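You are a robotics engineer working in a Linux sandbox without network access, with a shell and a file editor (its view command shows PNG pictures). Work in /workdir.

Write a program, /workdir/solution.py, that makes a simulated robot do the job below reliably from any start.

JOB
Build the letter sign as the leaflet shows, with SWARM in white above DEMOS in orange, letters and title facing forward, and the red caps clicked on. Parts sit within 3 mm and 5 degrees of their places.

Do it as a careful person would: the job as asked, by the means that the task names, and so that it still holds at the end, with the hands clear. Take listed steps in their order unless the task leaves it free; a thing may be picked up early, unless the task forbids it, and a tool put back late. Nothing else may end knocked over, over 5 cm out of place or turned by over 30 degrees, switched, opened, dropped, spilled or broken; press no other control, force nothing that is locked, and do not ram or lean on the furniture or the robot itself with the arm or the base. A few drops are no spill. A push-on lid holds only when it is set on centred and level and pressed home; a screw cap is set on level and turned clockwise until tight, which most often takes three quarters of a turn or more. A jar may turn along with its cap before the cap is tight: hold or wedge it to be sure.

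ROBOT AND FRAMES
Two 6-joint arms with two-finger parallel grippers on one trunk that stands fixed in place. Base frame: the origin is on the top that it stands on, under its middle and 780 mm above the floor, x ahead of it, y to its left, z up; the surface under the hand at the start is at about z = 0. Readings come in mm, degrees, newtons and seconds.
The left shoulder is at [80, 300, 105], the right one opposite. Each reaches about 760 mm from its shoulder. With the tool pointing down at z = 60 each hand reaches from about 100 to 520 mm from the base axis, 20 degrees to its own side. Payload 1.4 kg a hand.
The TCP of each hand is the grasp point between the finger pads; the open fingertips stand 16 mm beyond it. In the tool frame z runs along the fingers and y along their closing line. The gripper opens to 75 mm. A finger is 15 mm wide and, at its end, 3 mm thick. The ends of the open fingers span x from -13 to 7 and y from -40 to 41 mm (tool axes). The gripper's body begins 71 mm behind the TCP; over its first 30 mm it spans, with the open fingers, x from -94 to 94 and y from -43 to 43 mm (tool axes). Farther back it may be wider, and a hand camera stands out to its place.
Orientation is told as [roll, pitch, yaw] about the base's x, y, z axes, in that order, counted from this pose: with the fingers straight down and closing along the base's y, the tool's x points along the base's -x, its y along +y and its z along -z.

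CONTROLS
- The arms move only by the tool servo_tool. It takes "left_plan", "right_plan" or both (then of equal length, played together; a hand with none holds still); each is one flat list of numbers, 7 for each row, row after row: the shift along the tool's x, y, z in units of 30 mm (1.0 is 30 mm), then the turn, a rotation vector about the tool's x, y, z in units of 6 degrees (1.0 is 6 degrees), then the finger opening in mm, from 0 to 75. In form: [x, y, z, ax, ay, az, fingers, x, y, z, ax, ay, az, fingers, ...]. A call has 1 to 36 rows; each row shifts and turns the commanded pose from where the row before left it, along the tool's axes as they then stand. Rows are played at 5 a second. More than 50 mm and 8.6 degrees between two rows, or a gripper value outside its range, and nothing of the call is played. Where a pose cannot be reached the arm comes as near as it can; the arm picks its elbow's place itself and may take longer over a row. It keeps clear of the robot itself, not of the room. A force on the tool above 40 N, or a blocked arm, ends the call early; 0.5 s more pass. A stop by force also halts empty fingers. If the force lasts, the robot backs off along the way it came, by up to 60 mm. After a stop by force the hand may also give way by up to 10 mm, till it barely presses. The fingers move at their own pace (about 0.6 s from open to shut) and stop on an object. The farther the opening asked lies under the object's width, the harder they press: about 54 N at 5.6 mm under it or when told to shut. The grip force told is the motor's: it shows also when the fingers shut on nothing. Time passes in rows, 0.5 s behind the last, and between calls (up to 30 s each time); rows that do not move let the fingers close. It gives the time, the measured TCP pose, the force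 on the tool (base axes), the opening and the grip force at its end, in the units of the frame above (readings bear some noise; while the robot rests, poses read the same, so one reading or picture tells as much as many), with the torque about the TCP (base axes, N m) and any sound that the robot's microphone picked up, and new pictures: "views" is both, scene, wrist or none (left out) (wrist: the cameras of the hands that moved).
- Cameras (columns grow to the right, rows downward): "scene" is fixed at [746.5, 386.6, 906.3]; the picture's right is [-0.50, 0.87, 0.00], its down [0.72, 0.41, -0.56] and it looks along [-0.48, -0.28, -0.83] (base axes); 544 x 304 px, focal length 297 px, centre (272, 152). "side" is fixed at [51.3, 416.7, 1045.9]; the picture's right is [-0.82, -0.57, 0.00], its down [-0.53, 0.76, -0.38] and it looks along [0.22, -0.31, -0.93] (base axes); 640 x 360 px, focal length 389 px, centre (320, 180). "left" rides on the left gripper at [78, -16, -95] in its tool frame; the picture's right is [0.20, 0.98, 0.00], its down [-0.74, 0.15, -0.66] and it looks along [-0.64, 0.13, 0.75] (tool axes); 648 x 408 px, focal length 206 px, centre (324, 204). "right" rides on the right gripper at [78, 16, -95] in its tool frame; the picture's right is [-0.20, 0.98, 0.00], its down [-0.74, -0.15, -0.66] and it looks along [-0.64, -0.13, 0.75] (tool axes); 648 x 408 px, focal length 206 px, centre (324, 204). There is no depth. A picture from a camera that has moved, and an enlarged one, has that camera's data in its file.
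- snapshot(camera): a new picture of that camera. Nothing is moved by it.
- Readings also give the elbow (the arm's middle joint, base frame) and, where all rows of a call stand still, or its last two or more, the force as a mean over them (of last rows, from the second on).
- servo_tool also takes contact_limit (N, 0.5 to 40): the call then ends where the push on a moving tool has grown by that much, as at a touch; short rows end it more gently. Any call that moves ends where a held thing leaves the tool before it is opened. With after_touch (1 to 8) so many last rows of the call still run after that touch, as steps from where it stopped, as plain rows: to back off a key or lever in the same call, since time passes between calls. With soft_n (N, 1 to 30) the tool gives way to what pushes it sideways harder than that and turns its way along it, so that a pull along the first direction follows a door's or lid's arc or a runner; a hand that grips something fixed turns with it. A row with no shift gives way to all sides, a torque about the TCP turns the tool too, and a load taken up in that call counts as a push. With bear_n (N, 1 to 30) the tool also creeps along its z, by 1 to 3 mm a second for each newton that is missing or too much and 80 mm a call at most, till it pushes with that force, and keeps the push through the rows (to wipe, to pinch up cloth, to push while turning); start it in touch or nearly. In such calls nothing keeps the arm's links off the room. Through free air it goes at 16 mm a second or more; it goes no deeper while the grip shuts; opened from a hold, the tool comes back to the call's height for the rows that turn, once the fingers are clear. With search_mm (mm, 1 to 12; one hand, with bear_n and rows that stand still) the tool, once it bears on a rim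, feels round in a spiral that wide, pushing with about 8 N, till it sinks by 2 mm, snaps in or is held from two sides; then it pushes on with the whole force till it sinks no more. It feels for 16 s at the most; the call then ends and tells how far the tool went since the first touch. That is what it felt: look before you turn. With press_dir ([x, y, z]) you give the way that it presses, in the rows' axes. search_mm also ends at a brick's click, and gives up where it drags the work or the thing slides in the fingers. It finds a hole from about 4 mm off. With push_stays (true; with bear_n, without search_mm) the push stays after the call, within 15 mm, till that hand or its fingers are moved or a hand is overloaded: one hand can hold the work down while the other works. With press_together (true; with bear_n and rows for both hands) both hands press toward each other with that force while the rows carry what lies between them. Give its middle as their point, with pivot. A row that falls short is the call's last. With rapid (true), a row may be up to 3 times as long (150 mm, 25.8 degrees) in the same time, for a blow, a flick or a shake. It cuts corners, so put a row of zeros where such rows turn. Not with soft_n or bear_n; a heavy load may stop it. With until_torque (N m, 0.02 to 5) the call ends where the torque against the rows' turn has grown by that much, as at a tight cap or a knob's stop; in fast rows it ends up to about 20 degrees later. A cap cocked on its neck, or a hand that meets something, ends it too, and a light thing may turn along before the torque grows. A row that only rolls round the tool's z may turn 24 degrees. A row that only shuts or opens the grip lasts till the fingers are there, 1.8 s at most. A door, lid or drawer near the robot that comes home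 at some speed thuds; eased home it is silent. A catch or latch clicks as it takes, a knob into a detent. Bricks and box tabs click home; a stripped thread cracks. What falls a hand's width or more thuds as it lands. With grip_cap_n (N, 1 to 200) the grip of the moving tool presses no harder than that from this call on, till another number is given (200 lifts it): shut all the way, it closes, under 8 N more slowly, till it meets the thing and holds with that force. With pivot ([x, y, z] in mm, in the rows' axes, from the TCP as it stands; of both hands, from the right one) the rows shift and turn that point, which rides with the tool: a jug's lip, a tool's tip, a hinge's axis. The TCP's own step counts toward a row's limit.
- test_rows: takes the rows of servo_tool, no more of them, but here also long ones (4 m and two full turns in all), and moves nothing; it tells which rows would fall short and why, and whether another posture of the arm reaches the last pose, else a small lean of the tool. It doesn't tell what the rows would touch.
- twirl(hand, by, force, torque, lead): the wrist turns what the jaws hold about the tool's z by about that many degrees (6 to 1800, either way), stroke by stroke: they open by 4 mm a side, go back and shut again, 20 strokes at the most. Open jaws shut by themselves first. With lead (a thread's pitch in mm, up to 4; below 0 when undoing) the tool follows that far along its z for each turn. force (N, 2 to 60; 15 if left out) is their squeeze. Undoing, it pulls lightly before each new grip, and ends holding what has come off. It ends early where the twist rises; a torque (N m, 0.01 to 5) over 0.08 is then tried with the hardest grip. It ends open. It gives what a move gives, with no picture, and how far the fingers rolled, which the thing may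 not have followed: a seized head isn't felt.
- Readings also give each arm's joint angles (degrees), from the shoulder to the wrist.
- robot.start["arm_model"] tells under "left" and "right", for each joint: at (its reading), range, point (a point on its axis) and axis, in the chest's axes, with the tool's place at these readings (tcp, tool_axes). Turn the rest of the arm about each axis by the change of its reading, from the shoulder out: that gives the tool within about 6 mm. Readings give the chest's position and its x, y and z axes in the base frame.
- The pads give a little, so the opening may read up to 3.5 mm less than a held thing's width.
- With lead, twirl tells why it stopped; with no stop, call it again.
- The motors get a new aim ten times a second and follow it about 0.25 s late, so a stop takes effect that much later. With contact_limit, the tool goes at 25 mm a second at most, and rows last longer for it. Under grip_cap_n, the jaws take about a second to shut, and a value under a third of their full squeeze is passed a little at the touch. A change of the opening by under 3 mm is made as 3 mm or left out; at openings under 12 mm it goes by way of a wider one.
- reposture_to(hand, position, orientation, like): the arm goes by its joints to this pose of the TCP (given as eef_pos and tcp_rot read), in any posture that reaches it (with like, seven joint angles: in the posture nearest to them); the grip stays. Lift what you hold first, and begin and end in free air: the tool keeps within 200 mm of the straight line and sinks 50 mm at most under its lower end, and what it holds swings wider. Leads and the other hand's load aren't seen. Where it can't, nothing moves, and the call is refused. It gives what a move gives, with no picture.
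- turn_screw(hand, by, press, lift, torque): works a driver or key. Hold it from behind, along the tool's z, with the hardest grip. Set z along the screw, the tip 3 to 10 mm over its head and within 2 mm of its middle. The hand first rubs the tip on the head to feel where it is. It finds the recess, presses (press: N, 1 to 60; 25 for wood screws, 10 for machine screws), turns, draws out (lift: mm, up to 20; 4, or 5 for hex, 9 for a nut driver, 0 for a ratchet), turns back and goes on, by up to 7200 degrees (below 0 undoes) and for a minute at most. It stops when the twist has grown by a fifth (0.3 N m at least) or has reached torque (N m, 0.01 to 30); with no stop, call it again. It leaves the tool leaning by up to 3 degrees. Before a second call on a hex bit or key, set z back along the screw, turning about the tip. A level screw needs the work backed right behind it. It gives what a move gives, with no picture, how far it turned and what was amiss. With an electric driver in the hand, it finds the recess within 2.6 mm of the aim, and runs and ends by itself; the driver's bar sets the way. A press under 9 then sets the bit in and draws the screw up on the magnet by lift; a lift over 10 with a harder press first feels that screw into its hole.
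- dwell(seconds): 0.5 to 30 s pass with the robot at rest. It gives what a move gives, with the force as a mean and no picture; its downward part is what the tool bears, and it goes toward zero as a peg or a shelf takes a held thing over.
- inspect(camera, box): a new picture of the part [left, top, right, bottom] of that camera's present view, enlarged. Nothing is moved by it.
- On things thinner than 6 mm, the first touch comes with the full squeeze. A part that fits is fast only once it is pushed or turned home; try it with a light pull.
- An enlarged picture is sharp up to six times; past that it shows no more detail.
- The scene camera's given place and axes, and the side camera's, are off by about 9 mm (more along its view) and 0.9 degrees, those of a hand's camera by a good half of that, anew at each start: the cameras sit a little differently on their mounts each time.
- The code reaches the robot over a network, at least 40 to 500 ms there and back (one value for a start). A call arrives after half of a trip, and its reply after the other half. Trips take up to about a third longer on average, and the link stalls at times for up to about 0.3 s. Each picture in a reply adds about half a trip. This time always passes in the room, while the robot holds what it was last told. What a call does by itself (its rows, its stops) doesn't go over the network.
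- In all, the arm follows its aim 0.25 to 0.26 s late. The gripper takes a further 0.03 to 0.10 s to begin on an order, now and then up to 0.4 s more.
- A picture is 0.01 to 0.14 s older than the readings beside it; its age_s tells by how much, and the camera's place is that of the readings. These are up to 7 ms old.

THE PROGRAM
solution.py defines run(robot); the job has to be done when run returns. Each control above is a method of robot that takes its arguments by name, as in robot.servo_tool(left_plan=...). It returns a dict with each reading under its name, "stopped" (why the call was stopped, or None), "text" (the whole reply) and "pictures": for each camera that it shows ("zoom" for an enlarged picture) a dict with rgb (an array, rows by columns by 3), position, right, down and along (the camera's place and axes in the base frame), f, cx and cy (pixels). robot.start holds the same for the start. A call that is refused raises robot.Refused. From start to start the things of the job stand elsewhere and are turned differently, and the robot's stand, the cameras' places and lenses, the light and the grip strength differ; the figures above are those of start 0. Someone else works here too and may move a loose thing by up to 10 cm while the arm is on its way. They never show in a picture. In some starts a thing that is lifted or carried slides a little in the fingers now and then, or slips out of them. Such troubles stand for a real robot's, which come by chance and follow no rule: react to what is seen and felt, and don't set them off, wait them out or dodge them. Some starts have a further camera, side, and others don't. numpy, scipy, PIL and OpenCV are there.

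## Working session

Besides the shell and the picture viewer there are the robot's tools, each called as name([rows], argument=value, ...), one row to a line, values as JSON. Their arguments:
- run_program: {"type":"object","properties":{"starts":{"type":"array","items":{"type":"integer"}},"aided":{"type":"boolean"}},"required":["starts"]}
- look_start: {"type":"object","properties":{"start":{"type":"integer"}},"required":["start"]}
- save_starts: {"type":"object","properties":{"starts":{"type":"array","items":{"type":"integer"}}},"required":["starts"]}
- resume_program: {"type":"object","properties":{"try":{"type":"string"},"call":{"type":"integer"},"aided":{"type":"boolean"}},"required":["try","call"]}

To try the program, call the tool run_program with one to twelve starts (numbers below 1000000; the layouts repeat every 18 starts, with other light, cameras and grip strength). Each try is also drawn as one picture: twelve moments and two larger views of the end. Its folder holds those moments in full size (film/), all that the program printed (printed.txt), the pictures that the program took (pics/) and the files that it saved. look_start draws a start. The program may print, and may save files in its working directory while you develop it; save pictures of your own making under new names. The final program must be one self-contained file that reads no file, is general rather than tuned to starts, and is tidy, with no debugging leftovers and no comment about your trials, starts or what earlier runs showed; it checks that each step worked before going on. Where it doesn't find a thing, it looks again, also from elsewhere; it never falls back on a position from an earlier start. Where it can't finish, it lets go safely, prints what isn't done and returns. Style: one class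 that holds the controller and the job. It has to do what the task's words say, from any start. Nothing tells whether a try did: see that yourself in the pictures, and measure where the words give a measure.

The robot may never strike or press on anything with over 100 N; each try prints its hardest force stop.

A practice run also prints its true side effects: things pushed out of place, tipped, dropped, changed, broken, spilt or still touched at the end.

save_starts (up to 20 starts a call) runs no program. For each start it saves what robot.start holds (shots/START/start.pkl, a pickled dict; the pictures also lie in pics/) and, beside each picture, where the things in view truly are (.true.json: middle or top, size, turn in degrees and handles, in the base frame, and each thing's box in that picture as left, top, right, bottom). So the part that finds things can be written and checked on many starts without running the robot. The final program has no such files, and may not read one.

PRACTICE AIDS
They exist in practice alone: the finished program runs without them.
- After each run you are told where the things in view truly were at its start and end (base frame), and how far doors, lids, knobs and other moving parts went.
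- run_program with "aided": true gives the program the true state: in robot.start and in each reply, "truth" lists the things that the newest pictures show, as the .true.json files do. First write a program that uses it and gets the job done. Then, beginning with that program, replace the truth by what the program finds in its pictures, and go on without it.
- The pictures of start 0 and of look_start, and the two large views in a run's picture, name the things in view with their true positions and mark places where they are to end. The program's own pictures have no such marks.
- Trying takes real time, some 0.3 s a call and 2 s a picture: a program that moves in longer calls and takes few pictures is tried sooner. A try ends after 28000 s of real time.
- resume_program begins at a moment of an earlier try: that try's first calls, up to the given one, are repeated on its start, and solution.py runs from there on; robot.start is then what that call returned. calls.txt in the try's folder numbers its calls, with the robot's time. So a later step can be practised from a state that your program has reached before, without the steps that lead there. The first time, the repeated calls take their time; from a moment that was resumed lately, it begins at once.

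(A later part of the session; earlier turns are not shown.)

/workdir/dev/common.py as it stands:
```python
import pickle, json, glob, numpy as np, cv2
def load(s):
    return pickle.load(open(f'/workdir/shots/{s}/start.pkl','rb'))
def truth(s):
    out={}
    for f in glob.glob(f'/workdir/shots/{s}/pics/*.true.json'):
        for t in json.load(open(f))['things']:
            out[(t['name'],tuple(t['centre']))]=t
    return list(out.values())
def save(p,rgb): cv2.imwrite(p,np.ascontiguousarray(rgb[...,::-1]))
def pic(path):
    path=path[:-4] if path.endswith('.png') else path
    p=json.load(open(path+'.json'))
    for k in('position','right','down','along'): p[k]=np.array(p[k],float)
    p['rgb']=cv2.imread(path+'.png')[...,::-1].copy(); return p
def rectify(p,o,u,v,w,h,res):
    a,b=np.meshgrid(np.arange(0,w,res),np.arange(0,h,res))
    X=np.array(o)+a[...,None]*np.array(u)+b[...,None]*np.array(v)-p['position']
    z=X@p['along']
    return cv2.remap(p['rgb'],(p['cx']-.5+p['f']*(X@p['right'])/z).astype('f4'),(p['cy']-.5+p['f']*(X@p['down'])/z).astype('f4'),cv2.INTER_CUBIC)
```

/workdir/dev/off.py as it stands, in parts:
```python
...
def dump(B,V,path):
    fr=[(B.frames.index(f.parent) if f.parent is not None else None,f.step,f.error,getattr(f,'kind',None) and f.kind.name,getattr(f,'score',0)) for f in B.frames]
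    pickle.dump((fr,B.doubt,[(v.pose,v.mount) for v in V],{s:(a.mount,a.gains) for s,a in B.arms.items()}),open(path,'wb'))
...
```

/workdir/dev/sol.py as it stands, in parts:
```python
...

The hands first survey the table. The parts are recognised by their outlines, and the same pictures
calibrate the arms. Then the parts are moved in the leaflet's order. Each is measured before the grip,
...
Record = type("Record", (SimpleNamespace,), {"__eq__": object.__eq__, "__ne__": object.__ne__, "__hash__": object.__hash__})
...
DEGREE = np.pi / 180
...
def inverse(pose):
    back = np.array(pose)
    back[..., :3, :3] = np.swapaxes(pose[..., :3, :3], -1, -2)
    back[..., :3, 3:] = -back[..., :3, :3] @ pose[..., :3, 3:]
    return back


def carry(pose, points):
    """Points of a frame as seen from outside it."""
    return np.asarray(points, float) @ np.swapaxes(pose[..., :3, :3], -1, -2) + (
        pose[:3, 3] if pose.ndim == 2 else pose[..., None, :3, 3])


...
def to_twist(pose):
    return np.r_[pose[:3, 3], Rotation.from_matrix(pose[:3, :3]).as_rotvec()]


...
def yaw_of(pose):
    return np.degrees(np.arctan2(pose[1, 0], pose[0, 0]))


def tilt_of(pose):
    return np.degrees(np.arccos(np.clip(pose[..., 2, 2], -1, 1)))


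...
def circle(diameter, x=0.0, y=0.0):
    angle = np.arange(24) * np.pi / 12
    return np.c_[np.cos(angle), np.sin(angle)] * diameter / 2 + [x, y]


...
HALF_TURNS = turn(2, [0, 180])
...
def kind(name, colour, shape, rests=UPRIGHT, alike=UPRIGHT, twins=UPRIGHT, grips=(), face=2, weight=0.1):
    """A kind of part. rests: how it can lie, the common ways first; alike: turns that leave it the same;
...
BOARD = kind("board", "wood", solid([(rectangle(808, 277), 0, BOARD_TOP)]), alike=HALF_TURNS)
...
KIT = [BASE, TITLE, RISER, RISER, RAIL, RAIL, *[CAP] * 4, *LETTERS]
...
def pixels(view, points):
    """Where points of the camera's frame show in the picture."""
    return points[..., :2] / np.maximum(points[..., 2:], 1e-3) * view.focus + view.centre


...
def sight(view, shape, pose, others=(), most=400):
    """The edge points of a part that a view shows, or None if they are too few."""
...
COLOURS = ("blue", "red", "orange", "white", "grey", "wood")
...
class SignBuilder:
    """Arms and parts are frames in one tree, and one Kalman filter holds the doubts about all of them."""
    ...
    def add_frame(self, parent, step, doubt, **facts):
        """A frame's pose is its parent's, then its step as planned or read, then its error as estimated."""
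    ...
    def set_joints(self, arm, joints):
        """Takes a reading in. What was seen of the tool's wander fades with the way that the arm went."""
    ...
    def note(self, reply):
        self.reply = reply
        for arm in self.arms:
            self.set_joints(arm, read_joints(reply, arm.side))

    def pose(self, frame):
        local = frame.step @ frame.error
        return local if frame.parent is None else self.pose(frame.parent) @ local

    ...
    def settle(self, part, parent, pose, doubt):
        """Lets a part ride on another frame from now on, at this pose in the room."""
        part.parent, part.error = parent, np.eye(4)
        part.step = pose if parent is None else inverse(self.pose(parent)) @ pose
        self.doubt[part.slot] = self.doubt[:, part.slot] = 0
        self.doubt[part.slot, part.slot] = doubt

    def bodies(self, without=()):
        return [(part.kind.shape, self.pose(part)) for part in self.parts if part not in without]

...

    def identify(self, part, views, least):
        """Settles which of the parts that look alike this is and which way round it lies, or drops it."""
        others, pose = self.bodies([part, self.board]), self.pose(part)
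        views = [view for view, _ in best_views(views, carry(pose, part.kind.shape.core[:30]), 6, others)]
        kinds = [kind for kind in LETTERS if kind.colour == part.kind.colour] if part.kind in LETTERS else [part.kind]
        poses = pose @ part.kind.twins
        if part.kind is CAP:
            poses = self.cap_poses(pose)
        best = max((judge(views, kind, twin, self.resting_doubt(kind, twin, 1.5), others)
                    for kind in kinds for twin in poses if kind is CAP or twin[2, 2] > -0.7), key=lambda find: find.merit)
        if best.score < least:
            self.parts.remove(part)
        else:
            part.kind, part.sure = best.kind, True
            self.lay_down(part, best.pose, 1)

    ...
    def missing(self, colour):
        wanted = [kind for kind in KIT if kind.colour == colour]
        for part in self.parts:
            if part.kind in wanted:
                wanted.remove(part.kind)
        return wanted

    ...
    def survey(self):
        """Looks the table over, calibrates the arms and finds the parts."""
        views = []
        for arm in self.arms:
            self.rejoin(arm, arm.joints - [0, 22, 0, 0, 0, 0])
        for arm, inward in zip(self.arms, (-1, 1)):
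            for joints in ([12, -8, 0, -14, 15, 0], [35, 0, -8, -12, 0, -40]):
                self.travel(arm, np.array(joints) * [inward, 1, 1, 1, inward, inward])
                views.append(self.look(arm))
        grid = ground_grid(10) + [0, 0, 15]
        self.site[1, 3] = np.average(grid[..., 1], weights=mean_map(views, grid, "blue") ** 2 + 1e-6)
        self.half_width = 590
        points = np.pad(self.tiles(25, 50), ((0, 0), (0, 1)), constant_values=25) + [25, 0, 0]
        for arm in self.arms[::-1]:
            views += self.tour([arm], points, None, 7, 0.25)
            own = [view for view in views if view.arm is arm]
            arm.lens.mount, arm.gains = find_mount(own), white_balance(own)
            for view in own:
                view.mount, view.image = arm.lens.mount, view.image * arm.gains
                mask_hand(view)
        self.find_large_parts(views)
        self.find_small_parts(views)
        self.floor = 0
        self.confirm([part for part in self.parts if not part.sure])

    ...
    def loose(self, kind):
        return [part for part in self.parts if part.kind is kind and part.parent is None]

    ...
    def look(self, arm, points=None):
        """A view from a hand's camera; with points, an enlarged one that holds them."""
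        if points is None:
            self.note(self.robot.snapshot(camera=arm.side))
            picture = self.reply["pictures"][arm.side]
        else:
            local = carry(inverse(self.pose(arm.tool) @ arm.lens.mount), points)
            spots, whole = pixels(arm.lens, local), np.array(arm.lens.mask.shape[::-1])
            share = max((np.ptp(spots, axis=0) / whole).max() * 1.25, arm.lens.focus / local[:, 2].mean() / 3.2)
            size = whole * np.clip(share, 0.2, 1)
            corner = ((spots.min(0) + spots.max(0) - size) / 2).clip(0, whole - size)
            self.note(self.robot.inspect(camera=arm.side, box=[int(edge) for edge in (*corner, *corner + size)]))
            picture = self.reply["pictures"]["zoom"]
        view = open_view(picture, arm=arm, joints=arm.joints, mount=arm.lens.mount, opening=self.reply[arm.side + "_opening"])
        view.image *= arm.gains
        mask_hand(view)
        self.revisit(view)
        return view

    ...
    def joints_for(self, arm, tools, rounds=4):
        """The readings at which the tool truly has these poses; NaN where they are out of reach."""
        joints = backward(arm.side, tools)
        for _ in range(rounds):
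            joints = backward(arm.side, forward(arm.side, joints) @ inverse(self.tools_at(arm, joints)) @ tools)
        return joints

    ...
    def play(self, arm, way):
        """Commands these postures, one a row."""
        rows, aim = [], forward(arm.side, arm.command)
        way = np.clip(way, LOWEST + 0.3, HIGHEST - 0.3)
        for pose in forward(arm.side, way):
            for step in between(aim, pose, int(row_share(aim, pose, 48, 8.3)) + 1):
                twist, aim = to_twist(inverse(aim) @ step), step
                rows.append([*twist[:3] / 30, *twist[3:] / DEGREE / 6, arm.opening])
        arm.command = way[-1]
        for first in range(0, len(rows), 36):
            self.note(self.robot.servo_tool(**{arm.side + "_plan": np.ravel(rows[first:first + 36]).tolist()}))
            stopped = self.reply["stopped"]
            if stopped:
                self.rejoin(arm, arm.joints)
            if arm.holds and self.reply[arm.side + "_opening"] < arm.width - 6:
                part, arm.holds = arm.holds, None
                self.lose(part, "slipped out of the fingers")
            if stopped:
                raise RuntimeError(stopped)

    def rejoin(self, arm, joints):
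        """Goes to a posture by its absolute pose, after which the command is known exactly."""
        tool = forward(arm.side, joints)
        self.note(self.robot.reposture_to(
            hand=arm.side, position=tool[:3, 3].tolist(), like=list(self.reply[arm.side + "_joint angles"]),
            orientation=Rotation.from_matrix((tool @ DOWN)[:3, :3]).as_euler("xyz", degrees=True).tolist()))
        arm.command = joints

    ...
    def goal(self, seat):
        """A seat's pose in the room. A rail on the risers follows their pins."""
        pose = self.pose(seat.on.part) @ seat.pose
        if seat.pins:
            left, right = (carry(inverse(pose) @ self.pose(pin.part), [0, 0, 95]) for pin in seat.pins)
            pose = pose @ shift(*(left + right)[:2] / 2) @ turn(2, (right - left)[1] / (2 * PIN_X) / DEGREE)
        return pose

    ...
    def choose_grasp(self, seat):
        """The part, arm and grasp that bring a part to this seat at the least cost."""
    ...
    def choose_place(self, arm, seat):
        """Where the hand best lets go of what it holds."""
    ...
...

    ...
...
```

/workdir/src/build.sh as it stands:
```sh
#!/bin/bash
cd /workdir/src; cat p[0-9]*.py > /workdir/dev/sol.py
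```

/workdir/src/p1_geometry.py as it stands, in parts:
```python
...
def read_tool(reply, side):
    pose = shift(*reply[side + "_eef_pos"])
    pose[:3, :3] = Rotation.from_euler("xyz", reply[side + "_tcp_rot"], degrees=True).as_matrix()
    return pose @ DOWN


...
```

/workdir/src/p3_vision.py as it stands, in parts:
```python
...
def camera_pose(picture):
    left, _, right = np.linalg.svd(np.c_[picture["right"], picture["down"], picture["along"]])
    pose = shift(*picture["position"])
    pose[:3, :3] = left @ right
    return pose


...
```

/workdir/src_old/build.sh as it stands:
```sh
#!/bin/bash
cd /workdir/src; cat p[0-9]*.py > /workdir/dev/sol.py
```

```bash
    def miss(self, arm, tool, away, points):
        """How far these points of the tool lie beside their line to the given pose."""
        errors = carry(self.pose(arm.tool), points) - carry(tool, points)
        return np.linalg.norm(errors - np.outer(errors @ away, away), axis=1).max()

    def pick(self, grasp):
        arm, part = grasp.arm, grasp.part
        arm.opening = min(grasp.width + 2 * FINGER_GAP, WIDE_OPEN)
        tool = self.pose(part) @ grasp.pose
        self.mishaps.append((arm, tool))
        hover = self.way_out(arm, tool, -tool[:3, 2], 12)
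        self.travel(arm, self.joints_for(arm, tool @ shift(z=-hover)))
        self.doubt[part.slot, part.slot] += self.resting_doubt(part.kind, self.pose(part), 1) / 2
        for i, back in enumerate((hover - 5, hover - 8, hover - 9, 0)):
            pose = self.pose(part)
            points = carry(pose, part.kind.shape.corners.clip(-40, 100) if part.kind is not RAIL else RAIL.shape.corners)
            if self.watch(arm, points, [(part, self.resting_doubt(part.kind, pose, 4))], i == 0) < 0.3:
                self.mishaps.pop()
                self.lose(part, "is not where it was")
            tool = self.pose(part) @ grasp.pose
            if back == 0 or self.miss(arm, tool, tool[:3, 2], [[0, 0, 16]]) < 1.2:
                break
            self.glide(arm, tool @ shift(z=-back))
        self.glide(arm, tool)
        if np.linalg.norm((self.pose(arm.tool) - tool)[:3, 3]) > 1.5:
            self.glide(arm, tool)
        if np.linalg.norm((self.pose(arm.tool) - tool)[:3, 3]) > 3.5:
            part.sure = False
            raise RuntimeError(f"the fingers met something beside the {part.kind.name}")
        if not -4.5 < self.set_fingers(arm, 0) - grasp.width < 3:
            self.set_fingers(arm, grasp.width + 2 * FINGER_GAP)
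            part.sure = False
            raise RuntimeError(f"the {part.kind.name} was not gripped")
        self.mishaps.pop()
        offset = to_twist(inverse(self.pose(arm.tool)) @ tool) * [1, 0, 1, 0, 1, 0]
        pose = self.pose(arm.tool) @ from_twist(offset) @ inverse(grasp.pose)
        self.settle(part, arm.tool, pose, adjoint(grasp.pose) @ doubts([1, 0.3, 0.7], [0.6, 1.5, 0.4]) @ adjoint(grasp.pose).T)
        arm.holds, arm.width = part, grasp.width
        self.withdraw(arm, 8)

    def watch_load(self, arm, points, others=(), wide=False):
        """Measures the held part, which may have slid between the fingers."""
        part = arm.holds
        onto = adjoint(inverse(part.step @ part.error))
        for mm, degrees in ((2, 4), (6, 12)):
            slack = onto @ doubts([mm, 0.2, mm], [0.7, degrees, 0.4]) @ onto.T
            if self.watch(arm, points, [(part, slack), *others], wide) > 0.4:
                return True
        return False

    def tool_for(self, arm, place):
        pose = self.goal(place.seat) @ place.local if place.seat else place.pose
        return pose @ inverse(arm.holds.step @ arm.holds.error)

    def let_go(self, arm, parent, pose, doubt, gap):
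        part = arm.holds
        self.play(arm, [arm.joints + self.sag(arm)])
        arm.holds = None
        self.settle(part, parent, pose, doubt)
        self.set_fingers(arm, arm.width + 2 * gap)
        self.withdraw(arm, 15)

    def put_down(self, arm, place):
        """Puts the held part down on the way to its seat."""
        part, tool = arm.holds, self.tool_for(arm, place)
        self.mishaps.append((arm, tool))
        self.travel(arm, self.joints_for(arm, shift(z=self.way_out(arm, tool, UP, 12)) @ tool))
        self.watch_load(arm, carry(self.pose(part), part.kind.shape.corners), wide=True)
        for height in (4, -1):
            self.glide(arm, shift(z=height) @ self.tool_for(arm, place))
        error = (self.pose(part) - place.pose)[:3, 3]
        if error[2] > 4:
            raise RuntimeError(f"something is under the {part.kind.name}")
        self.mishaps.pop()
        pose = shift(*error[:2]) @ place.rest
        self.let_go(arm, None, pose, self.resting_doubt(part.kind, pose, 2), FINGER_GAP)

    def line_up(self, arm, place, aside):
        """Brings the held part over its seat, just above the rim."""
        part, seat, base = arm.holds, place.seat, self.seats[0].part
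        rim = seat.depth - place.local[2, 3]
        self.doubt[base.slot, base.slot] += doubts([0.6, 0.6, 0.3], [0.1, 0.1, 0.15])
        for i, gap in enumerate((11, 8, 5.5, 4, 3, 6, 4, 2.5, None)):
            corners = part.kind.shape.corners
            points = np.vstack([carry(self.pose(part), corners), carry(self.goal(seat) @ shift(z=seat.depth), corners[::2] * 1.3)])
            if not self.watch_load(arm, points, [(base, doubts([3, 3, 1], [0.5, 0.3, 1]))] * (i == 0), i == 0):
                raise RuntimeError(f"the {part.kind.name} is not seen well in the hand")
            tool, up = shift(*aside) @ self.tool_for(arm, place), self.goal(seat)[:3, 2]
            feet = carry(part.step @ part.error, corners[::2])
            if gap is None or (i > 2 and self.miss(arm, tool, up, feet) < 0.55):
                return tool, up, rim
            self.glide(arm, shift(*up * (rim + gap)) @ tool)

    def height_over(self, arm, tool, up):
        """How far the held part's highest corner is above where it would be with the tool at this pose."""
        feet = carry(arm.holds.step @ arm.holds.error, arm.holds.kind.shape.corners[::2])
        return ((carry(self.pose(arm.tool), feet) - carry(tool, feet)) @ up).max()

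    def press_home(self, arm, tool, up):
        """Presses a cap on, harder each time. The command allows for how the joints give way."""
        joints, clicked = self.joints_for(arm, tool), False
        for newtons in (8, 15, 22, 29):
            self.play(arm, np.linspace(arm.command, joints + self.yielding(arm, -newtons), 5)[1:])
            clicked = "click" in self.reply["text"]
            if clicked:
                break
        self.play(arm, np.linspace(arm.command, joints, 5)[1:])
        return clicked

    def insert(self, arm, place):
        """Puts the held part into its seat, lets go and checks it."""
        part, seat, tool = arm.holds, place.seat, self.tool_for(arm, place)
        self.mishaps.append((arm, tool))
        up = self.goal(seat)[:3, 2]
        self.travel(arm, self.joints_for(arm, shift(*up * self.way_out(arm, tool, up, seat.depth - place.local[2, 3] + 12)) @ tool))
        for aside in ((0, 0), (0, 0), (1, 0), (-1, 0), (0, 1), (0, -1)):
            tool, up, rim = self.line_up(arm, place, aside)
            for height in ([rim - 9] if rim > 14 else []) + [-1.5]:
                self.glide(arm, shift(*up * height) @ tool, 4)
                entered = self.height_over(arm, tool, up) < max(height, 0) + min(3.5, rim / 2)
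                if not entered:
                    break
            if part.kind is CAP and self.height_over(arm, tool, up) < rim - 2:
                entered = self.press_home(arm, tool, up)
            if entered:
                break
            self.glide(arm, shift(*up * (rim + 14)) @ tool)
        else:
            raise RuntimeError(f"the {seat.name} does not go in")
        self.mishaps.pop()
        self.let_go(arm, seat.on.part, self.goal(seat), doubts([0.5, 0.5, 0.2], [0.3, 15 / part.kind.shape.radius, 30 / part.kind.shape.radius]), RELEASE_GAP)
        seat.part = part
        self.verify(arm, seat)

    def verify(self, arm, seat):
        """Checks a part in its seat; if it is off, it counts as loose again."""
        part = seat.part
        points = carry(self.pose(part), part.kind.shape.corners)
        support = self.watch(arm, points, [(part, doubts([2, 2, 3], 150 / part.kind.shape.radius))], part.kind is RAIL)
        errors = carry(self.pose(part), part.kind.shape.corners) - carry(self.goal(seat), part.kind.shape.corners)
        if support < 0.3 or np.linalg.norm(errors, axis=1).max() > 3.5:
            seat.part, part.sure = None, False
            self.settle(part, None, self.pose(part), doubts(2, 3))
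            raise RuntimeError(f"the {seat.name} does not sit right")

    def advance(self, seat):
        """Takes the next step toward filling a seat."""
        self.note(self.reply)
        if self.busy.holds:
            place = self.choose_place(self.busy, seat)
            (self.insert if place.seat else self.put_down)(self.busy, place)
        elif not self.loose(seat.kind):
            self.search(seat.kind)
        elif not all(part.sure for part in self.loose(seat.kind)):
            self.confirm([part for part in self.loose(seat.kind) if not part.sure])
        else:
            self.pick(self.choose_grasp(seat))

    def fill(self, seat):
        self.mishaps, trouble = [], None
        for _ in range(24):
            try:
                if trouble:
                    trouble = None
                    self.withdraw(self.busy)
                self.advance(seat)
            except (RuntimeError, self.robot.Refused) as error:
                trouble = error
                print(f"{seat.name}: {error}")
            if seat.part:
                return
        raise LookupError(f"the {seat.name} could not be mounted")

    def build(self):
        try:
            self.survey()
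            for seat in self.seats[1:]:
                self.fill(seat)
        except LookupError as error:
            print(error)
        self.travel(self.busy, parked(self.busy.side))
        undone = [seat.name for seat in self.seats if not seat.part]
        print("Not done: " + ", ".join(undone) if undone else "The sign is built.")


def run(robot):
    SignBuilder(robot).build()
''')
EOF
./build.sh; cd ../dev; time python3 -c "
from sol import *
np.set_printoptions(precision=0,suppress=True)
for q in (parked('left'),[-12,-8,0,-14,-15,0],[-35,0,-8,-12,0,40],[0,3,-15,-10,0,0]): T=forward('left',q);print(T[:3,3],T[:3,2]*100,carry(T,skin_at(75))[:,2].min(),carry(T,skin_at(75))[:,0].max())
print(len(vantages('left')))"
```

```text
[312. 335. 264.] [ 62.   9. -78.] 248.48538826711948 360.99810914619917
[310. 203. 226.] [ 30. -33. -90.] 199.80977958148085 397.92584930110826
[293. 102. 225.] [ 28. -20. -94.] 199.75398554304223 372.4008248368717
[370. 300. 239.] [ 37.   0. -93.] 222.012114377143 437.88576744740965
7000
real	0m0.907s
user	0m1.014s
sys	0m0.109s
```

```bash
cd /workdir/dev; cat > t12.py <<'EOF'
import pickle,time,sys
from sol import *
from common import load
cv2.setNumThreads(1)
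np.set_printoptions(precision=0,suppress=True,linewidth=170)
KINDS={k.name:k for k in KIT+[BOARD]}
def world(s):
    fr,doubt,vp,arms=pickle.load(open(f'/tmp/all{s}.pkl','rb'));B=SignBuilder(Record(start=load(s)))
    for i,(par,step,err,kn,sc) in enumerate(fr):
        if i>=len(B.frames):
            B.parts.append(B.add_frame(None,step,0,kind=KINDS[kn],sure=True))
            if kn=='board': B.board=B.parts[-1]
            if kn=='base': B.seats[0].part=B.parts[-1]
        B.frames[i].step,B.frames[i].error=step,err
    B.doubt=doubt;p=B.pose(B.board);B.site=p@HALF_TURNS[int(p[0,1]<0)];B.floor=0;B.half_width=590
    return B
if __name__=='__main__':
  for s in map(int,sys.argv[1:]):
    B=world(s);t=time.time();out=[]
    for seat in B.seats[1:]:
        txt=''
        try:
            for hop in range(5):
                if not B.loose(seat.kind): txt='none';break
                g=B.choose_grasp(seat);arm,part=g.arm,g.part;tool=B.pose(part)@g.pose
                B.busy=arm;B.set_joints(arm,B.joints_for(arm,tool));B.settle(part,arm.tool,B.pose(part),0);arm.holds,arm.width=part,g.width
                pl=B.choose_place(arm,seat);t2=B.tool_for(arm,pl);arm.holds=None
                txt+=f'{arm.side[0]}{g.cost:.0f}'+(f'/{180-tilt_of(tool):.0f}>{180-tilt_of(t2):.0f}' if max(180-tilt_of(tool),180-tilt_of(t2))>14 else '')
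                if pl.seat:
                    txt+='^' if pl.local[2,3] else '';B.settle(part,seat.on.part,B.goal(seat),0);seat.part=part;break
                txt+=f'@{pl.rest[0,3]:.0f},{pl.rest[1,3]:.0f} ';B.settle(part,None,pl.rest,0)
        except RuntimeError as e: txt+='FAIL '+str(e)[:20]
        if not seat.part:
            B.busy.holds=None
            if not B.loose(seat.kind): B.parts.append(B.add_frame(None,np.eye(4),0,kind=seat.kind))
            p=B.loose(seat.kind)[0];B.settle(p,seat.on.part,B.goal(seat),0);seat.part=p
        out.append(seat.name.split()[-1][:3]+':'+txt)
    print(s,f'{time.time()-t:.0f}s',' '.join(out),flush=True)
EOF
export OMP_NUM_THREADS=1 OPENBLAS_NUM_THREADS=1; python3 t12.py 0 & python3 t12.py 11; wait
```

```text
0 10s tit:l3 ris:r5@125,65 l0 ris:r0 rai:l2 rai:l4^ cap:l1 cap:l2 cap:l1 cap:l3 S:l21@193,547 l13/35>42@170,560 l2^ W:l1 A:r4/30>30^ R:l6@140,-70 l1 M:l1/18>18 D:l1^ E:l4/30>30^ M:l1^ O:r1^ S:l1^
11 34s tit:FAIL no grasp on the titl ris:r3/30>30 ris:r0 rai:l2 rai:l4^ cap:l1 cap:l2 cap:l2 cap:l32/32>30@365,5 l26/30>30@365,5 l26/30>30@365,5 l26/30>30@365,5 l26/30>30@365,5  S:r3/30>30 W:l1/18>18 A:r1/18>18 R:l6@110,80 r1 M:l2/24>24 D:l1^ E:r1^ M:l1^ O:r1^ S:l6@110,80 r1^
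```

```bash
cd /workdir/dev; cat > hooks.py <<'EOF'


# ======================= development hooks
import pickle, time, traceback, os
cv2.setNumThreads(1)
np.set_printoptions(precision=2,suppress=True,linewidth=200)
KINDS={k.name:k for k in KIT+[BOARD]}
class _P(pickle.Pickler):
    def persistent_id(self,o):
        if o is Record: return 'Record'
        if isinstance(o,Record) and hasattr(o,'twins'): return o.name
class _U(pickle.Unpickler):
    def persistent_load(self,k): return Record if k=='Record' else KINDS[k]
def dump_state(B,path,extra=None):
    d={k:v for k,v in vars(B).items() if k not in('robot','reply')}
    _P(open(path,'wb')).dump((d,{k:v for k,v in B.reply.items() if k!='pictures'},extra))
def load_state(path,robot=None):
    d,reply,extra=_U(open(path,'rb')).load();B=SignBuilder.__new__(SignBuilder);vars(B).update(d);B.robot=robot;B.reply=reply;return B,extra
def overlay(B,view,parts=None):
    im=(255*(view.image.clip(0,255)/255.)**.7).astype('u1')
    for part in parts or B.parts:
        s=sight(view,part.kind.shape,B.pose(part),B.bodies([part,B.board]),500)
        if s:
            for p in pixels(view,carry(inverse(view.pose)@B.pose(part),s[1])): cv2.circle(im,(int(p[0]*8),int(p[1]*8)),7,(0,255,0),-1,cv2.LINE_AA,3)
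    return im
class Spy:
    def __init__(s,r): s.r=r;s.n=0;s.pics=0;s.start=r.start;s.Refused=r.Refused
    def __getattr__(s,k):
        f=getattr(s.r,k)
        def g(**a):
            s.n+=1;r=f(**a);s.pics+=len(r.get('pictures') or {})
            for l in r['text'].split('\n'):
                if l.split(':')[0] not in r and not l.startswith(('stops so far','truth')) and k in('servo_tool','reposture_to') and len(l)>3: LOG('  TEXT',l[:200])
                elif l.startswith('sound'): LOG('  TEXT',l[:200])
            if r.get('truth'): TRUTH.update({(t['name'],):t for t in r['truth'] if isinstance(t,dict)})
            return r
        return g
TRUTH={};G=Record(B=None,f=None,k=0)
def LOG(*a):
    if G.f: print(f"[{G.B.robot.n} {G.B.reply['time']:.0f}s]",*a,file=G.f,flush=True)
def short(k): return k.name.replace('white ','w').replace('orange ','o')
def where(B,p):
    T=B.pose(p);return f'{short(p.kind)}@{carry(T,p.kind.shape.middle).round().astype(int)} yaw{yaw_of(T):.0f} tilt{tilt_of(T):.0f}'
def hook(name):
    def deco(h):
        f=getattr(SignBuilder,name);setattr(SignBuilder,name,lambda B,*a,**k:h(B,lambda:f(B,*a,**k),*a,**k))
    return deco
@hook('look')
def _(B,f,arm,points=None):
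    v=f();v.no=B.robot.pics;return v
@hook('study')
def _(B,f,view,parts,restless=()):
    if not restless: return f()
    p=restless[0][0];before=inverse(B.pose(view.arm.tool))@B.pose(p);t0=B.pose(view.arm.tool);r=f();after=inverse(B.pose(view.arm.tool))@B.pose(p)
    tw=to_twist(inverse(before)@after);tw[3:]/=DEGREE;tt=to_twist(inverse(t0)@B.pose(view.arm.tool));tt[3:]/=DEGREE
    LOG(f' see#{view.no} f{view.focus:.0f}',short(p.kind),f'{r.get(p,-1):.2f} d',tw.round(1),'tool',tt.round(1),' '.join(f'{short(q.kind)}{100*s:.0f}' for q,s in r.items() if q is not p))
    if SAVE: cv2.imwrite(f'o{view.no:03d}.jpg',overlay(B,view,list(r) or [p])[...,::-1],[1,85])
    return r
@hook('glide')
def _(B,f,arm,tool,step=7):
    a=B.pose(arm.tool);f();b=B.pose(arm.tool);e=to_twist(inverse(tool)@b)
    LOG(' glide',(tool-a)[:3,3].round(1),'err',(b-tool)[:3,3].round(1),(e[3:]/DEGREE).round(1),'lead',(arm.command-arm.joints).round(2),'F',B.reply[arm.side+'_force'])
@hook('travel')
def _(B,f,arm,goal):
    f();LOG(' travel',arm.side,np.round(goal).astype(int),B.pose(arm.tool)[:3,3].round().astype(int),'err',(arm.joints-goal).round(1))
@hook('rejoin')
def _(B,f,arm,j): LOG(' REJOIN',(arm.command-arm.joints).round(1) if arm.command is not None else '');f()
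@hook('set_fingers')
def _(B,f,arm,o):
    r=f();LOG(' fingers',o,'->',r,B.reply[arm.side+'_finger_force']);return r
@hook('choose_grasp')
def _(B,f,seat):
    g=f();T=B.pose(g.part)@g.pose;LOG('GRASP',seat.name,where(B,g.part),g.arm.side,f'cost {g.cost:.1f} w{g.width} lean {180-tilt_of(T):.0f} at',g.pose[:3,3].round());return g
@hook('choose_place')
def _(B,f,arm,seat):
    p=f();LOG('PLACE',seat.name if p.seat else 'stage',p.pose[:3,3].round(),f'tilt {tilt_of(p.pose):.0f} lean {180-tilt_of(B.tool_for(arm,p)):.0f}');return p
@hook('miss')
def _(B,f,*a):
    r=f();LOG(f' miss {r:.2f}');return r
@hook('height_over')
def _(B,f,*a):
    r=f();LOG(f' height {r:.2f}');return r
@hook('press_home')
def _(B,f,arm,tool,up):
    r=f();LOG(' pressed',r,(B.pose(arm.tool)-tool)[:3,3].round(1));return r
@hook('verify')
def _(B,f,arm,seat):
    p=seat.part
    try: f()
    finally:
        tw=to_twist(inverse(B.goal(seat))@B.pose(p));tw[3:]/=DEGREE;LOG('VERIFY',seat.name,tw.round(1),'ok' if seat.part else 'BAD')
@hook('identify')
def _(B,f,part,views,least):
    a=where(B,part);J=[];global judge;j=judge
    def judge(*x):
        J.append(j(*x));return J[-1]
    try: f()
    finally: judge=j
    J.sort(key=lambda x:-x.merit)
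    LOG('IDENT',a,'->',where(B,part) if part in B.parts else 'DROPPED',[v.no for v in views][:3],' '.join(f'{short(x.kind)} {x.merit:.0f}/{x.score:.2f}' for x in J[:3]))
    if SAVE and len(views)<4 and part in B.parts:
        for v in views: cv2.imwrite(f'o{v.no:03d}.jpg',overlay(B,v,[part])[...,::-1],[1,85])
@hook('find_small_parts')
def _(B,f,views):
    f();LOG('FOUND',len(B.parts),'missing',[k.name for c in COLOURS for k in B.missing(c)],f'cpu {time.process_time():.0f}')
@hook('fill')
def _(B,f,seat):
    i=B.seats.index(seat)
    if seat.part: return
    if i>LAST: raise LookupError('stop')
    dump_state(B,f'state{i}.pkl');LOG('SEAT',i,seat.name,f'cpu {time.process_time():.0f}');f()
def run(robot):
    spy=Spy(robot);G.f=open('log.txt','w');global print;pr=print
    def print(*a,**k):
        if 'file' in k: return pr(*a,**k)
        LOG('PRINT',*a);pr(*[str(x)[:110] for x in a])
    if RESUME:
        B,_=load_state(RESUME,spy);B.survey=lambda:None;G.B=B;B.note(robot.start)
    else: G.B=B=SignBuilder(spy)
    try: B.build()
    except Exception: LOG(traceback.format_exc());print(traceback.format_exc()[-100:])
    LOG('END',f'cpu {time.process_time():.0f}')
EOF
cat > mk.sh <<'EOF'
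#!/bin/bash
# usage: mk.sh LAST [RESUME]
/workdir/src/build.sh; cd /workdir
(echo 'import os;os.environ["OMP_NUM_THREADS"]=os.environ["OPENBLAS_NUM_THREADS"]="1"'; cat dev/sol.py dev/hooks.py; echo "LAST=${1:-99};RESUME='$2';SAVE=True") > solution.py; cp solution.py dev/dbg.py; python3 -m pyflakes dev/sol.py 2>/dev/null; python3 -c "import solution"
EOF
chmod +x mk.sh; ./mk.sh 5
```

```text
(no output)
```

run_program(starts=[3,7], aided=true)

```text
start 3: the program crashed; ended at 5 s after 4 calls; force stops 0; side effects: none; picture: runs/013_start3/film.png
truly, at the start (base frame, mm): sign base middle [281.0, 82.0, 28.0], turned -90.0 degrees; title block middle [214.0, -131.0, 20.0], turned 25.0 degrees; letter rail middle [394.0, 82.0, 14.0], turned -90.0 degrees; letter rail middle [463.0, 82.0, 14.0], turned -90.0 degrees; square riser middle [457.0, -168.0, 55.0], turned -90.0 degrees; square riser middle [457.0, -243.0, 55.0], turned -90.0 degrees; sign letter s middle [254.0, -193.0, 32.0], turned -170.0 degrees; sign letter w middle [317.0, 412.0, 32.0], turned -90.0 degrees; sign letter a middle [340.0, -218.0, 32.0], turned -134.0 degrees; sign letter r middle [252.0, 327.0, 32.0], turned -90.0 degrees; sign letter m middle [382.0, 412.0, 32.0], turned -90.0 degrees; sign letter d middle [317.0, 327.0, 32.0], turned -90.0 degrees; sign letter e middle [252.0, -253.0, 32.0], turned -90.0 degrees; sign letter m middle [217.0, 401.0, 32.0], turned -137.0 degrees; sign letter o middle [401.0, -245.0, 32.0], turned -97.0 degrees; sign letter s middle [382.0, 327.0, 32.0], turned -90.0 degrees
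truly, at the end (base frame, mm): sign base middle [281.0, 82.0, 28.0], turned -90.0 degrees; title block middle [214.0, -131.0, 20.0], turned 25.0 degrees; letter rail middle [394.0, 82.0, 14.0], turned -90.0 degrees; letter rail middle [463.0, 82.0, 14.0], turned -90.0 degrees; square riser middle [457.0, -168.0, 55.0], turned -90.0 degrees; square riser middle [457.0, -243.0, 55.0], turned -90.0 degrees; sign letter s middle [254.0, -193.0, 32.0], turned -170.0 degrees; sign letter w middle [317.0, 412.0, 32.0], turned -90.0 degrees; sign letter a middle [340.0, -218.0, 32.0], turned -134.0 degrees; sign letter r middle [252.0, 327.0, 32.0], turned -90.0 degrees; sign letter m middle [382.0, 412.0, 32.0], turned -90.0 degrees; sign letter d middle [317.0, 327.0, 32.0], turned -90.0 degrees; sign letter e middle [252.0, -253.0, 32.0], turned -90.0 degrees; sign letter m middle [217.0, 401.0, 32.0], turned -137.0 degrees; sign letter o middle [401.0, -245.0, 32.0], turned -97.0 degrees; sign letter s middle [382.0, 327.0, 32.0], turned -90.0 degrees
    self.survey()
    ~~~~~~~~~~~^^
  File "solution.py", line 1101, in survey
    views.append(self.look(arm))
                 ~~~~~~~~~^^^^^
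  File "solution.py", line 1765, in <lambda>
    f=getattr(SignBuilder,name);setattr(SignBuilder,name,lambda B,*a,**k:h(B,lambda:f(B,*a,**k),*a,**k))
                                                                         ~^^^^^^^^^^^^^^^^^^^^^^^^^^^^^
  File "solution.py", line 1769, in _
    v=f();v.no=B.robot.pics;return v
  File "solution.py", line 1765, in <lambda>
    f=getattr(SignBuilder,name);setattr(SignBuilder,name,lambda B,*a,**k:h(B,lambda:f(B,*a,**k),*a,**k))
                                                                                    ~^^^^^^^^^^
  File "solution.py", line 1199, in look
    self.note(self.robot.snapshot(camera=arm.side))
    ~~~~~~~~~^^^^^^^^^^^^^^^^^^^^^^^^^^^^^^^^^^^^^^
  File "solution.py", line 846, in note
    self.set_joints(arm, read_joints(reply, arm.side))
                         ~~~~~~~~~~~^^^^^^^^^^^^^^^^^
  File "solution.py", line 194, in read_joints
    told = np.array(reply[side + "_joint angles"])[[0, 1, 3, 4, 5, 6]] - [0, 0, 90, 90, 90, 0]
                    ~~~~~^^^^^^^^^^^^^^^^^^^^^^^^
KeyError: 'left_joint angles'

During handling of the above exception, another exception occurred:

Traceback (most recent call last):
  File "solution.py", line 1839, in run
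    try: B.build()
         ~~~~~~~^^
  File "solution.py", line 1712, in build
    print(error)
    ~~~~~^^^^^^^
  File "solution.py", line 1835, in print
    LOG('PRINT',*a);pr(*[str(x)[:110] for x in a])
    ~~~^^^^^^^^^^^^
  File "solution.py", line 1759, in LOG
    if G.f: print(f"[{G.B.robot.n} {G.B.reply['time']:.0f}s]",*a,file=G.f,flush=True)
                                    ~~~~~~~~~^^^^^^^^
KeyError: 'time'

During handling of the above exception, another exception occurred:

Traceback (most recent call last):
  File "solution.py", line 1840, in run
    except Exception: LOG(traceback.format_exc());print(traceback.format_exc()[-100:])
                      ~~~^^^^^^^^^^^^^^^^^^^^^^^^
  File "solution.py", line 1759, in LOG
    if G.f: print(f"[{G.B.robot.n} {G.B.reply['time']:.0f}s]",*a,file=G.f,flush=True)
                                    ~~~~~~~~~^^^^^^^^
KeyError: 'time'

start 7: the program crashed; ended at 4 s after 4 calls; force stops 0; side effects: none; picture: runs/013_start7/film.png
truly, at the start (base frame, mm): sign base middle [281.0, 82.0, 28.0], turned -90.0 degrees; title block middle [440.0, -204.0, 20.0], turned 7.0 degrees; letter rail middle [394.0, 82.0, 14.0], turned -90.0 degrees; letter rail middle [463.0, 82.0, 14.0], turned -90.0 degrees; square riser middle [457.0, -168.0, 55.0], turned -90.0 degrees; square riser middle [457.0, -243.0, 55.0], turned -90.0 degrees; sign letter s middle [367.0, -159.0, 32.0], turned -163.0 degrees; sign letter w middle [317.0, 412.0, 32.0], turned -90.0 degrees; sign letter a middle [309.0, -237.0, 32.0], turned 145.0 degrees; sign letter r middle [253.0, 313.0, 32.0], turned 32.0 degrees; sign letter m middle [375.0, 393.0, 32.0], turned -68.0 degrees; sign letter d middle [317.0,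 327.0, 32.0], turned -90.0 degrees; sign letter e middle [232.0, -242.0, 32.0], turned 116.0 degrees; sign letter m middle [226.0, 377.0, 32.0], turned 35.0 degrees; sign letter o middle [390.0, -254.0, 32.0], turned 167.0 degrees; sign letter s middle [382.0, 327.0, 32.0], turned -90.0 degrees
truly, at the end (base frame, mm): sign base middle [281.0, 82.0, 28.0], turned -90.0 degrees; title block middle [440.0, -204.0, 20.0], turned 7.0 degrees; letter rail middle [394.0, 82.0, 14.0], turned -90.0 degrees; letter rail middle [463.0, 82.0, 14.0], turned -90.0 degrees; square riser middle [457.0, -168.0, 55.0], turned -90.0 degrees; square riser middle [457.0, -243.0, 55.0], turned -90.0 degrees; sign letter s middle [367.0, -159.0, 32.0], turned -163.0 degrees; sign letter w middle [317.0, 412.0, 32.0], turned -90.0 degrees; sign letter a middle [309.0, -237.0, 32.0], turned 145.0 degrees; sign letter r middle [253.0, 313.0, 32.0], turned 32.0 degrees; sign letter m middle [375.0, 393.0, 32.0], turned -68.0 degrees; sign letter d middle [317.0, 327.0, 32.0], turned -90.0 degrees; sign letter e middle [232.0, -242.0, 32.0], turned 116.0 degrees; sign letter m middle [226.0, 377.0, 32.0], turned 35.0 degrees; sign letter o middle [390.0, -254.0, 32.0], turned 167.0 degrees; sign letter s middle [382.0, 327.0, 32.0], turned -90.0 degrees
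    self.survey()
    ~~~~~~~~~~~^^
  File "solution.py", line 1101, in survey
    views.append(self.look(arm))
                 ~~~~~~~~~^^^^^
  File "solution.py", line 1765, in <lambda>
    f=getattr(SignBuilder,name);setattr(SignBuilder,name,lambda B,*a,**k:h(B,lambda:f(B,*a,**k),*a,**k))
                                                                         ~^^^^^^^^^^^^^^^^^^^^^^^^^^^^^
  File "solution.py", line 1769, in _
    v=f();v.no=B.robot.pics;return v
  File "solution.py", line 1765, in <lambda>
    f=getattr(SignBuilder,name);setattr(SignBuilder,name,lambda B,*a,**k:h(B,lambda:f(B,*a,**k),*a,**k))
                                                                                    ~^^^^^^^^^^
  File "solution.py", line 1199, in look
    self.note(self.robot.snapshot(camera=arm.side))
    ~~~~~~~~~^^^^^^^^^^^^^^^^^^^^^^^^^^^^^^^^^^^^^^
  File "solution.py", line 846, in note
    self.set_joints(arm, read_joints(reply, arm.side))
                         ~~~~~~~~~~~^^^^^^^^^^^^^^^^^
  File "solution.py", line 194, in read_joints
    told = np.array(reply[side + "_joint angles"])[[0, 1, 3, 4, 5, 6]] - [0, 0, 90, 90, 90, 0]
                    ~~~~~^^^^^^^^^^^^^^^^^^^^^^^^
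KeyError: 'left_joint angles'

During handling of the above exception, another exception occurred:

Traceback (most recent call last):
  File "solution.py", line 1839, in run
    try: B.build()
         ~~~~~~~^^
  File "solution.py", line 1712, in build
    print(error)
    ~~~~~^^^^^^^
  File "solution.py", line 1835, in print
    LOG('PRINT',*a);pr(*[str(x)[:110] for x in a])
    ~~~^^^^^^^^^^^^
  File "solution.py", line 1759, in LOG
    if G.f: print(f"[{G.B.robot.n} {G.B.reply['time']:.0f}s]",*a,file=G.f,flush=True)
                                    ~~~~~~~~~^^^^^^^^
KeyError: 'time'

During handling of the above exception, another exception occurred:

Traceback (most recent call last):
  File "solution.py", line 1840, in run
    except Exception: LOG(traceback.format_exc());print(traceback.format_exc()[-100:])
                      ~~~^^^^^^^^^^^^^^^^^^^^^^^^
  File "solution.py", line 1759, in LOG
    if G.f: print(f"[{G.B.robot.n} {G.B.reply['time']:.0f}s]",*a,file=G.f,flush=True)
                                    ~~~~~~~~~^^^^^^^^
KeyError: 'time'
```

run_program(starts=[3], aided=true)

```text
start 3: the program ran to its end; ended at 5 s after 4 calls; force stops 0; side effects: none; picture: runs/014_start3/film.png
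truly, at the start (base frame, mm): sign base middle [281.0, 82.0, 28.0], turned -90.0 degrees; title block middle [214.0, -131.0, 20.0], turned 25.0 degrees; letter rail middle [394.0, 82.0, 14.0], turned -90.0 degrees; letter rail middle [463.0, 82.0, 14.0], turned -90.0 degrees; square riser middle [457.0, -168.0, 55.0], turned -90.0 degrees; square riser middle [457.0, -243.0, 55.0], turned -90.0 degrees; sign letter s middle [254.0, -193.0, 32.0], turned -170.0 degrees; sign letter w middle [317.0, 412.0, 32.0], turned -90.0 degrees; sign letter a middle [340.0, -218.0, 32.0], turned -134.0 degrees; sign letter r middle [252.0, 327.0, 32.0], turned -90.0 degrees; sign letter m middle [382.0, 412.0, 32.0], turned -90.0 degrees; sign letter d middle [317.0, 327.0, 32.0], turned -90.0 degrees; sign letter e middle [252.0, -253.0, 32.0], turned -90.0 degrees; sign letter m middle [217.0, 401.0, 32.0], turned -137.0 degrees; sign letter o middle [401.0, -245.0, 32.0], turned -97.0 degrees; sign letter s middle [382.0, 327.0, 32.0], turned -90.0 degrees
truly, at the end (base frame, mm): sign base middle [281.0, 82.0, 28.0], turned -90.0 degrees; title block middle [214.0, -131.0, 20.0], turned 25.0 degrees; letter rail middle [394.0, 82.0, 14.0], turned -90.0 degrees; letter rail middle [463.0, 82.0, 14.0], turned -90.0 degrees; square riser middle [457.0, -168.0, 55.0], turned -90.0 degrees; square riser middle [457.0, -243.0, 55.0], turned -90.0 degrees; sign letter s middle [254.0, -193.0, 32.0], turned -170.0 degrees; sign letter w middle [317.0, 412.0, 32.0], turned -90.0 degrees; sign letter a middle [340.0, -218.0, 32.0], turned -134.0 degrees; sign letter r middle [252.0, 327.0, 32.0], turned -90.0 degrees; sign letter m middle [382.0, 412.0, 32.0], turned -90.0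 degrees; sign letter d middle [317.0, 327.0, 32.0], turned -90.0 degrees; sign letter e middle [252.0, -253.0, 32.0], turned -90.0 degrees; sign letter m middle [217.0, 401.0, 32.0], turned -137.0 degrees; sign letter o middle [401.0, -245.0, 32.0], turned -97.0 degrees; sign letter s middle [382.0, 327.0, 32.0], turned -90.0 degrees
'left_joint angles'
, 0, 90, 90, 90, 0]
                    ~~~~~^^^^^^^^^^^^^^^^^^^^^^^^
KeyError: 'left_joint angles'
```

```bash
cd /workdir/dev; python3 - <<'EOF'
from ed import *
sub(P6,'''        self.note(self.robot.inspect(camera=arm.side, box=[int(edge) for edge in (*corner, *corner + size)]))
        picture = self.reply["pictures"]["zoom"]
''','''        picture = self.robot.inspect(camera=arm.side, box=[int(edge) for edge in (*corner, *corner + size)])["pictures"]["zoom"]
''')
sub(P6,'''        whole = np.array(arm.lens''','''        self.note(self.reply)
        whole = np.array(arm.lens''')
sub(H,"            for l in r['text']","            if k=='inspect': G.cam=camera_pose(r['pictures']['zoom']);return r\n            for l in r['text']")
sub(H,"    v=f();v.no=B.robot.pics;return v","""    v=f();v.no=B.robot.pics;m=inverse(read_tool(B.reply,arm.side))@G.cam;d=np.linalg.norm((m-vars(G).setdefault(arm.side,m))[:3,3])
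    if d>0.35: LOG(f'  CREEP {d:.2f}')
    return v""")
EOF
./mk.sh 5
```

```text
(no output)
```

run_program(starts=[3], aided=true)

```text
start 3: the program ran to its end; ended at 468 s after 375 calls; force stops 0; side effects: none; picture: runs/015_start3/film.png
truly, at the start (base frame, mm): sign base middle [281.0, 82.0, 28.0], turned -90.0 degrees; title block middle [214.0, -131.0, 20.0], turned 25.0 degrees; letter rail middle [394.0, 82.0, 14.0], turned -90.0 degrees; letter rail middle [463.0, 82.0, 14.0], turned -90.0 degrees; square riser middle [457.0, -168.0, 55.0], turned -90.0 degrees; square riser middle [457.0, -243.0, 55.0], turned -90.0 degrees; sign letter s middle [254.0, -193.0, 32.0], turned -170.0 degrees; sign letter w middle [317.0, 412.0, 32.0], turned -90.0 degrees; sign letter a middle [340.0, -218.0, 32.0], turned -134.0 degrees; sign letter r middle [252.0, 327.0, 32.0], turned -90.0 degrees; sign letter m middle [382.0, 412.0, 32.0], turned -90.0 degrees; sign letter d middle [317.0, 327.0, 32.0], turned -90.0 degrees; sign letter e middle [252.0, -253.0, 32.0], turned -90.0 degrees; sign letter m middle [217.0, 401.0, 32.0], turned -137.0 degrees; sign letter o middle [401.0, -245.0, 32.0], turned -97.0 degrees; sign letter s middle [382.0, 327.0, 32.0], turned -90.0 degrees
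truly, at the end (base frame, mm): sign base middle [281.0, 82.0, 28.0], turned -90.0 degrees; title block middle [231.0, 82.0, 26.0], turned -90.0 degrees; letter rail middle [319.0, 82.0, 90.0], turned -90.0 degrees; letter rail middle [263.0, 82.0, 30.0], turned -90.0 degrees; square riser middle [319.0, 243.0, 61.0], turned 0.0 degrees; square riser middle [319.0, -79.0, 61.0], turned 1.0 degrees; sign letter s middle [254.0, -193.0, 32.0], turned -170.0 degrees; sign letter w middle [317.0, 412.0, 32.0], turned -90.0 degrees; sign letter a middle [340.0, -218.0, 32.0], turned -134.0 degrees; sign letter r middle [252.0, 327.0, 32.0], turned -90.0 degrees; sign letter m middle [382.0, 412.0, 32.0], turned -90.0 degrees; sign letter d middle [317.0, 327.0, 32.0], turned -90.0 degrees; sign letter e middle [252.0, -253.0, 32.0], turned -90.0 degrees; sign letter m middle [217.0, 401.0, 32.0], turned -137.0 degrees; sign letter o middle [401.0, -245.0, 32.0], turned -97.0 degrees; sign letter s middle [382.0, 327.0, 32.0], turned -90.0 degrees
title: the pose is out of reach
stop
Not done: lower left cap, upper left cap, lower right cap, upper right cap, white S, white W, white A, white R
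```

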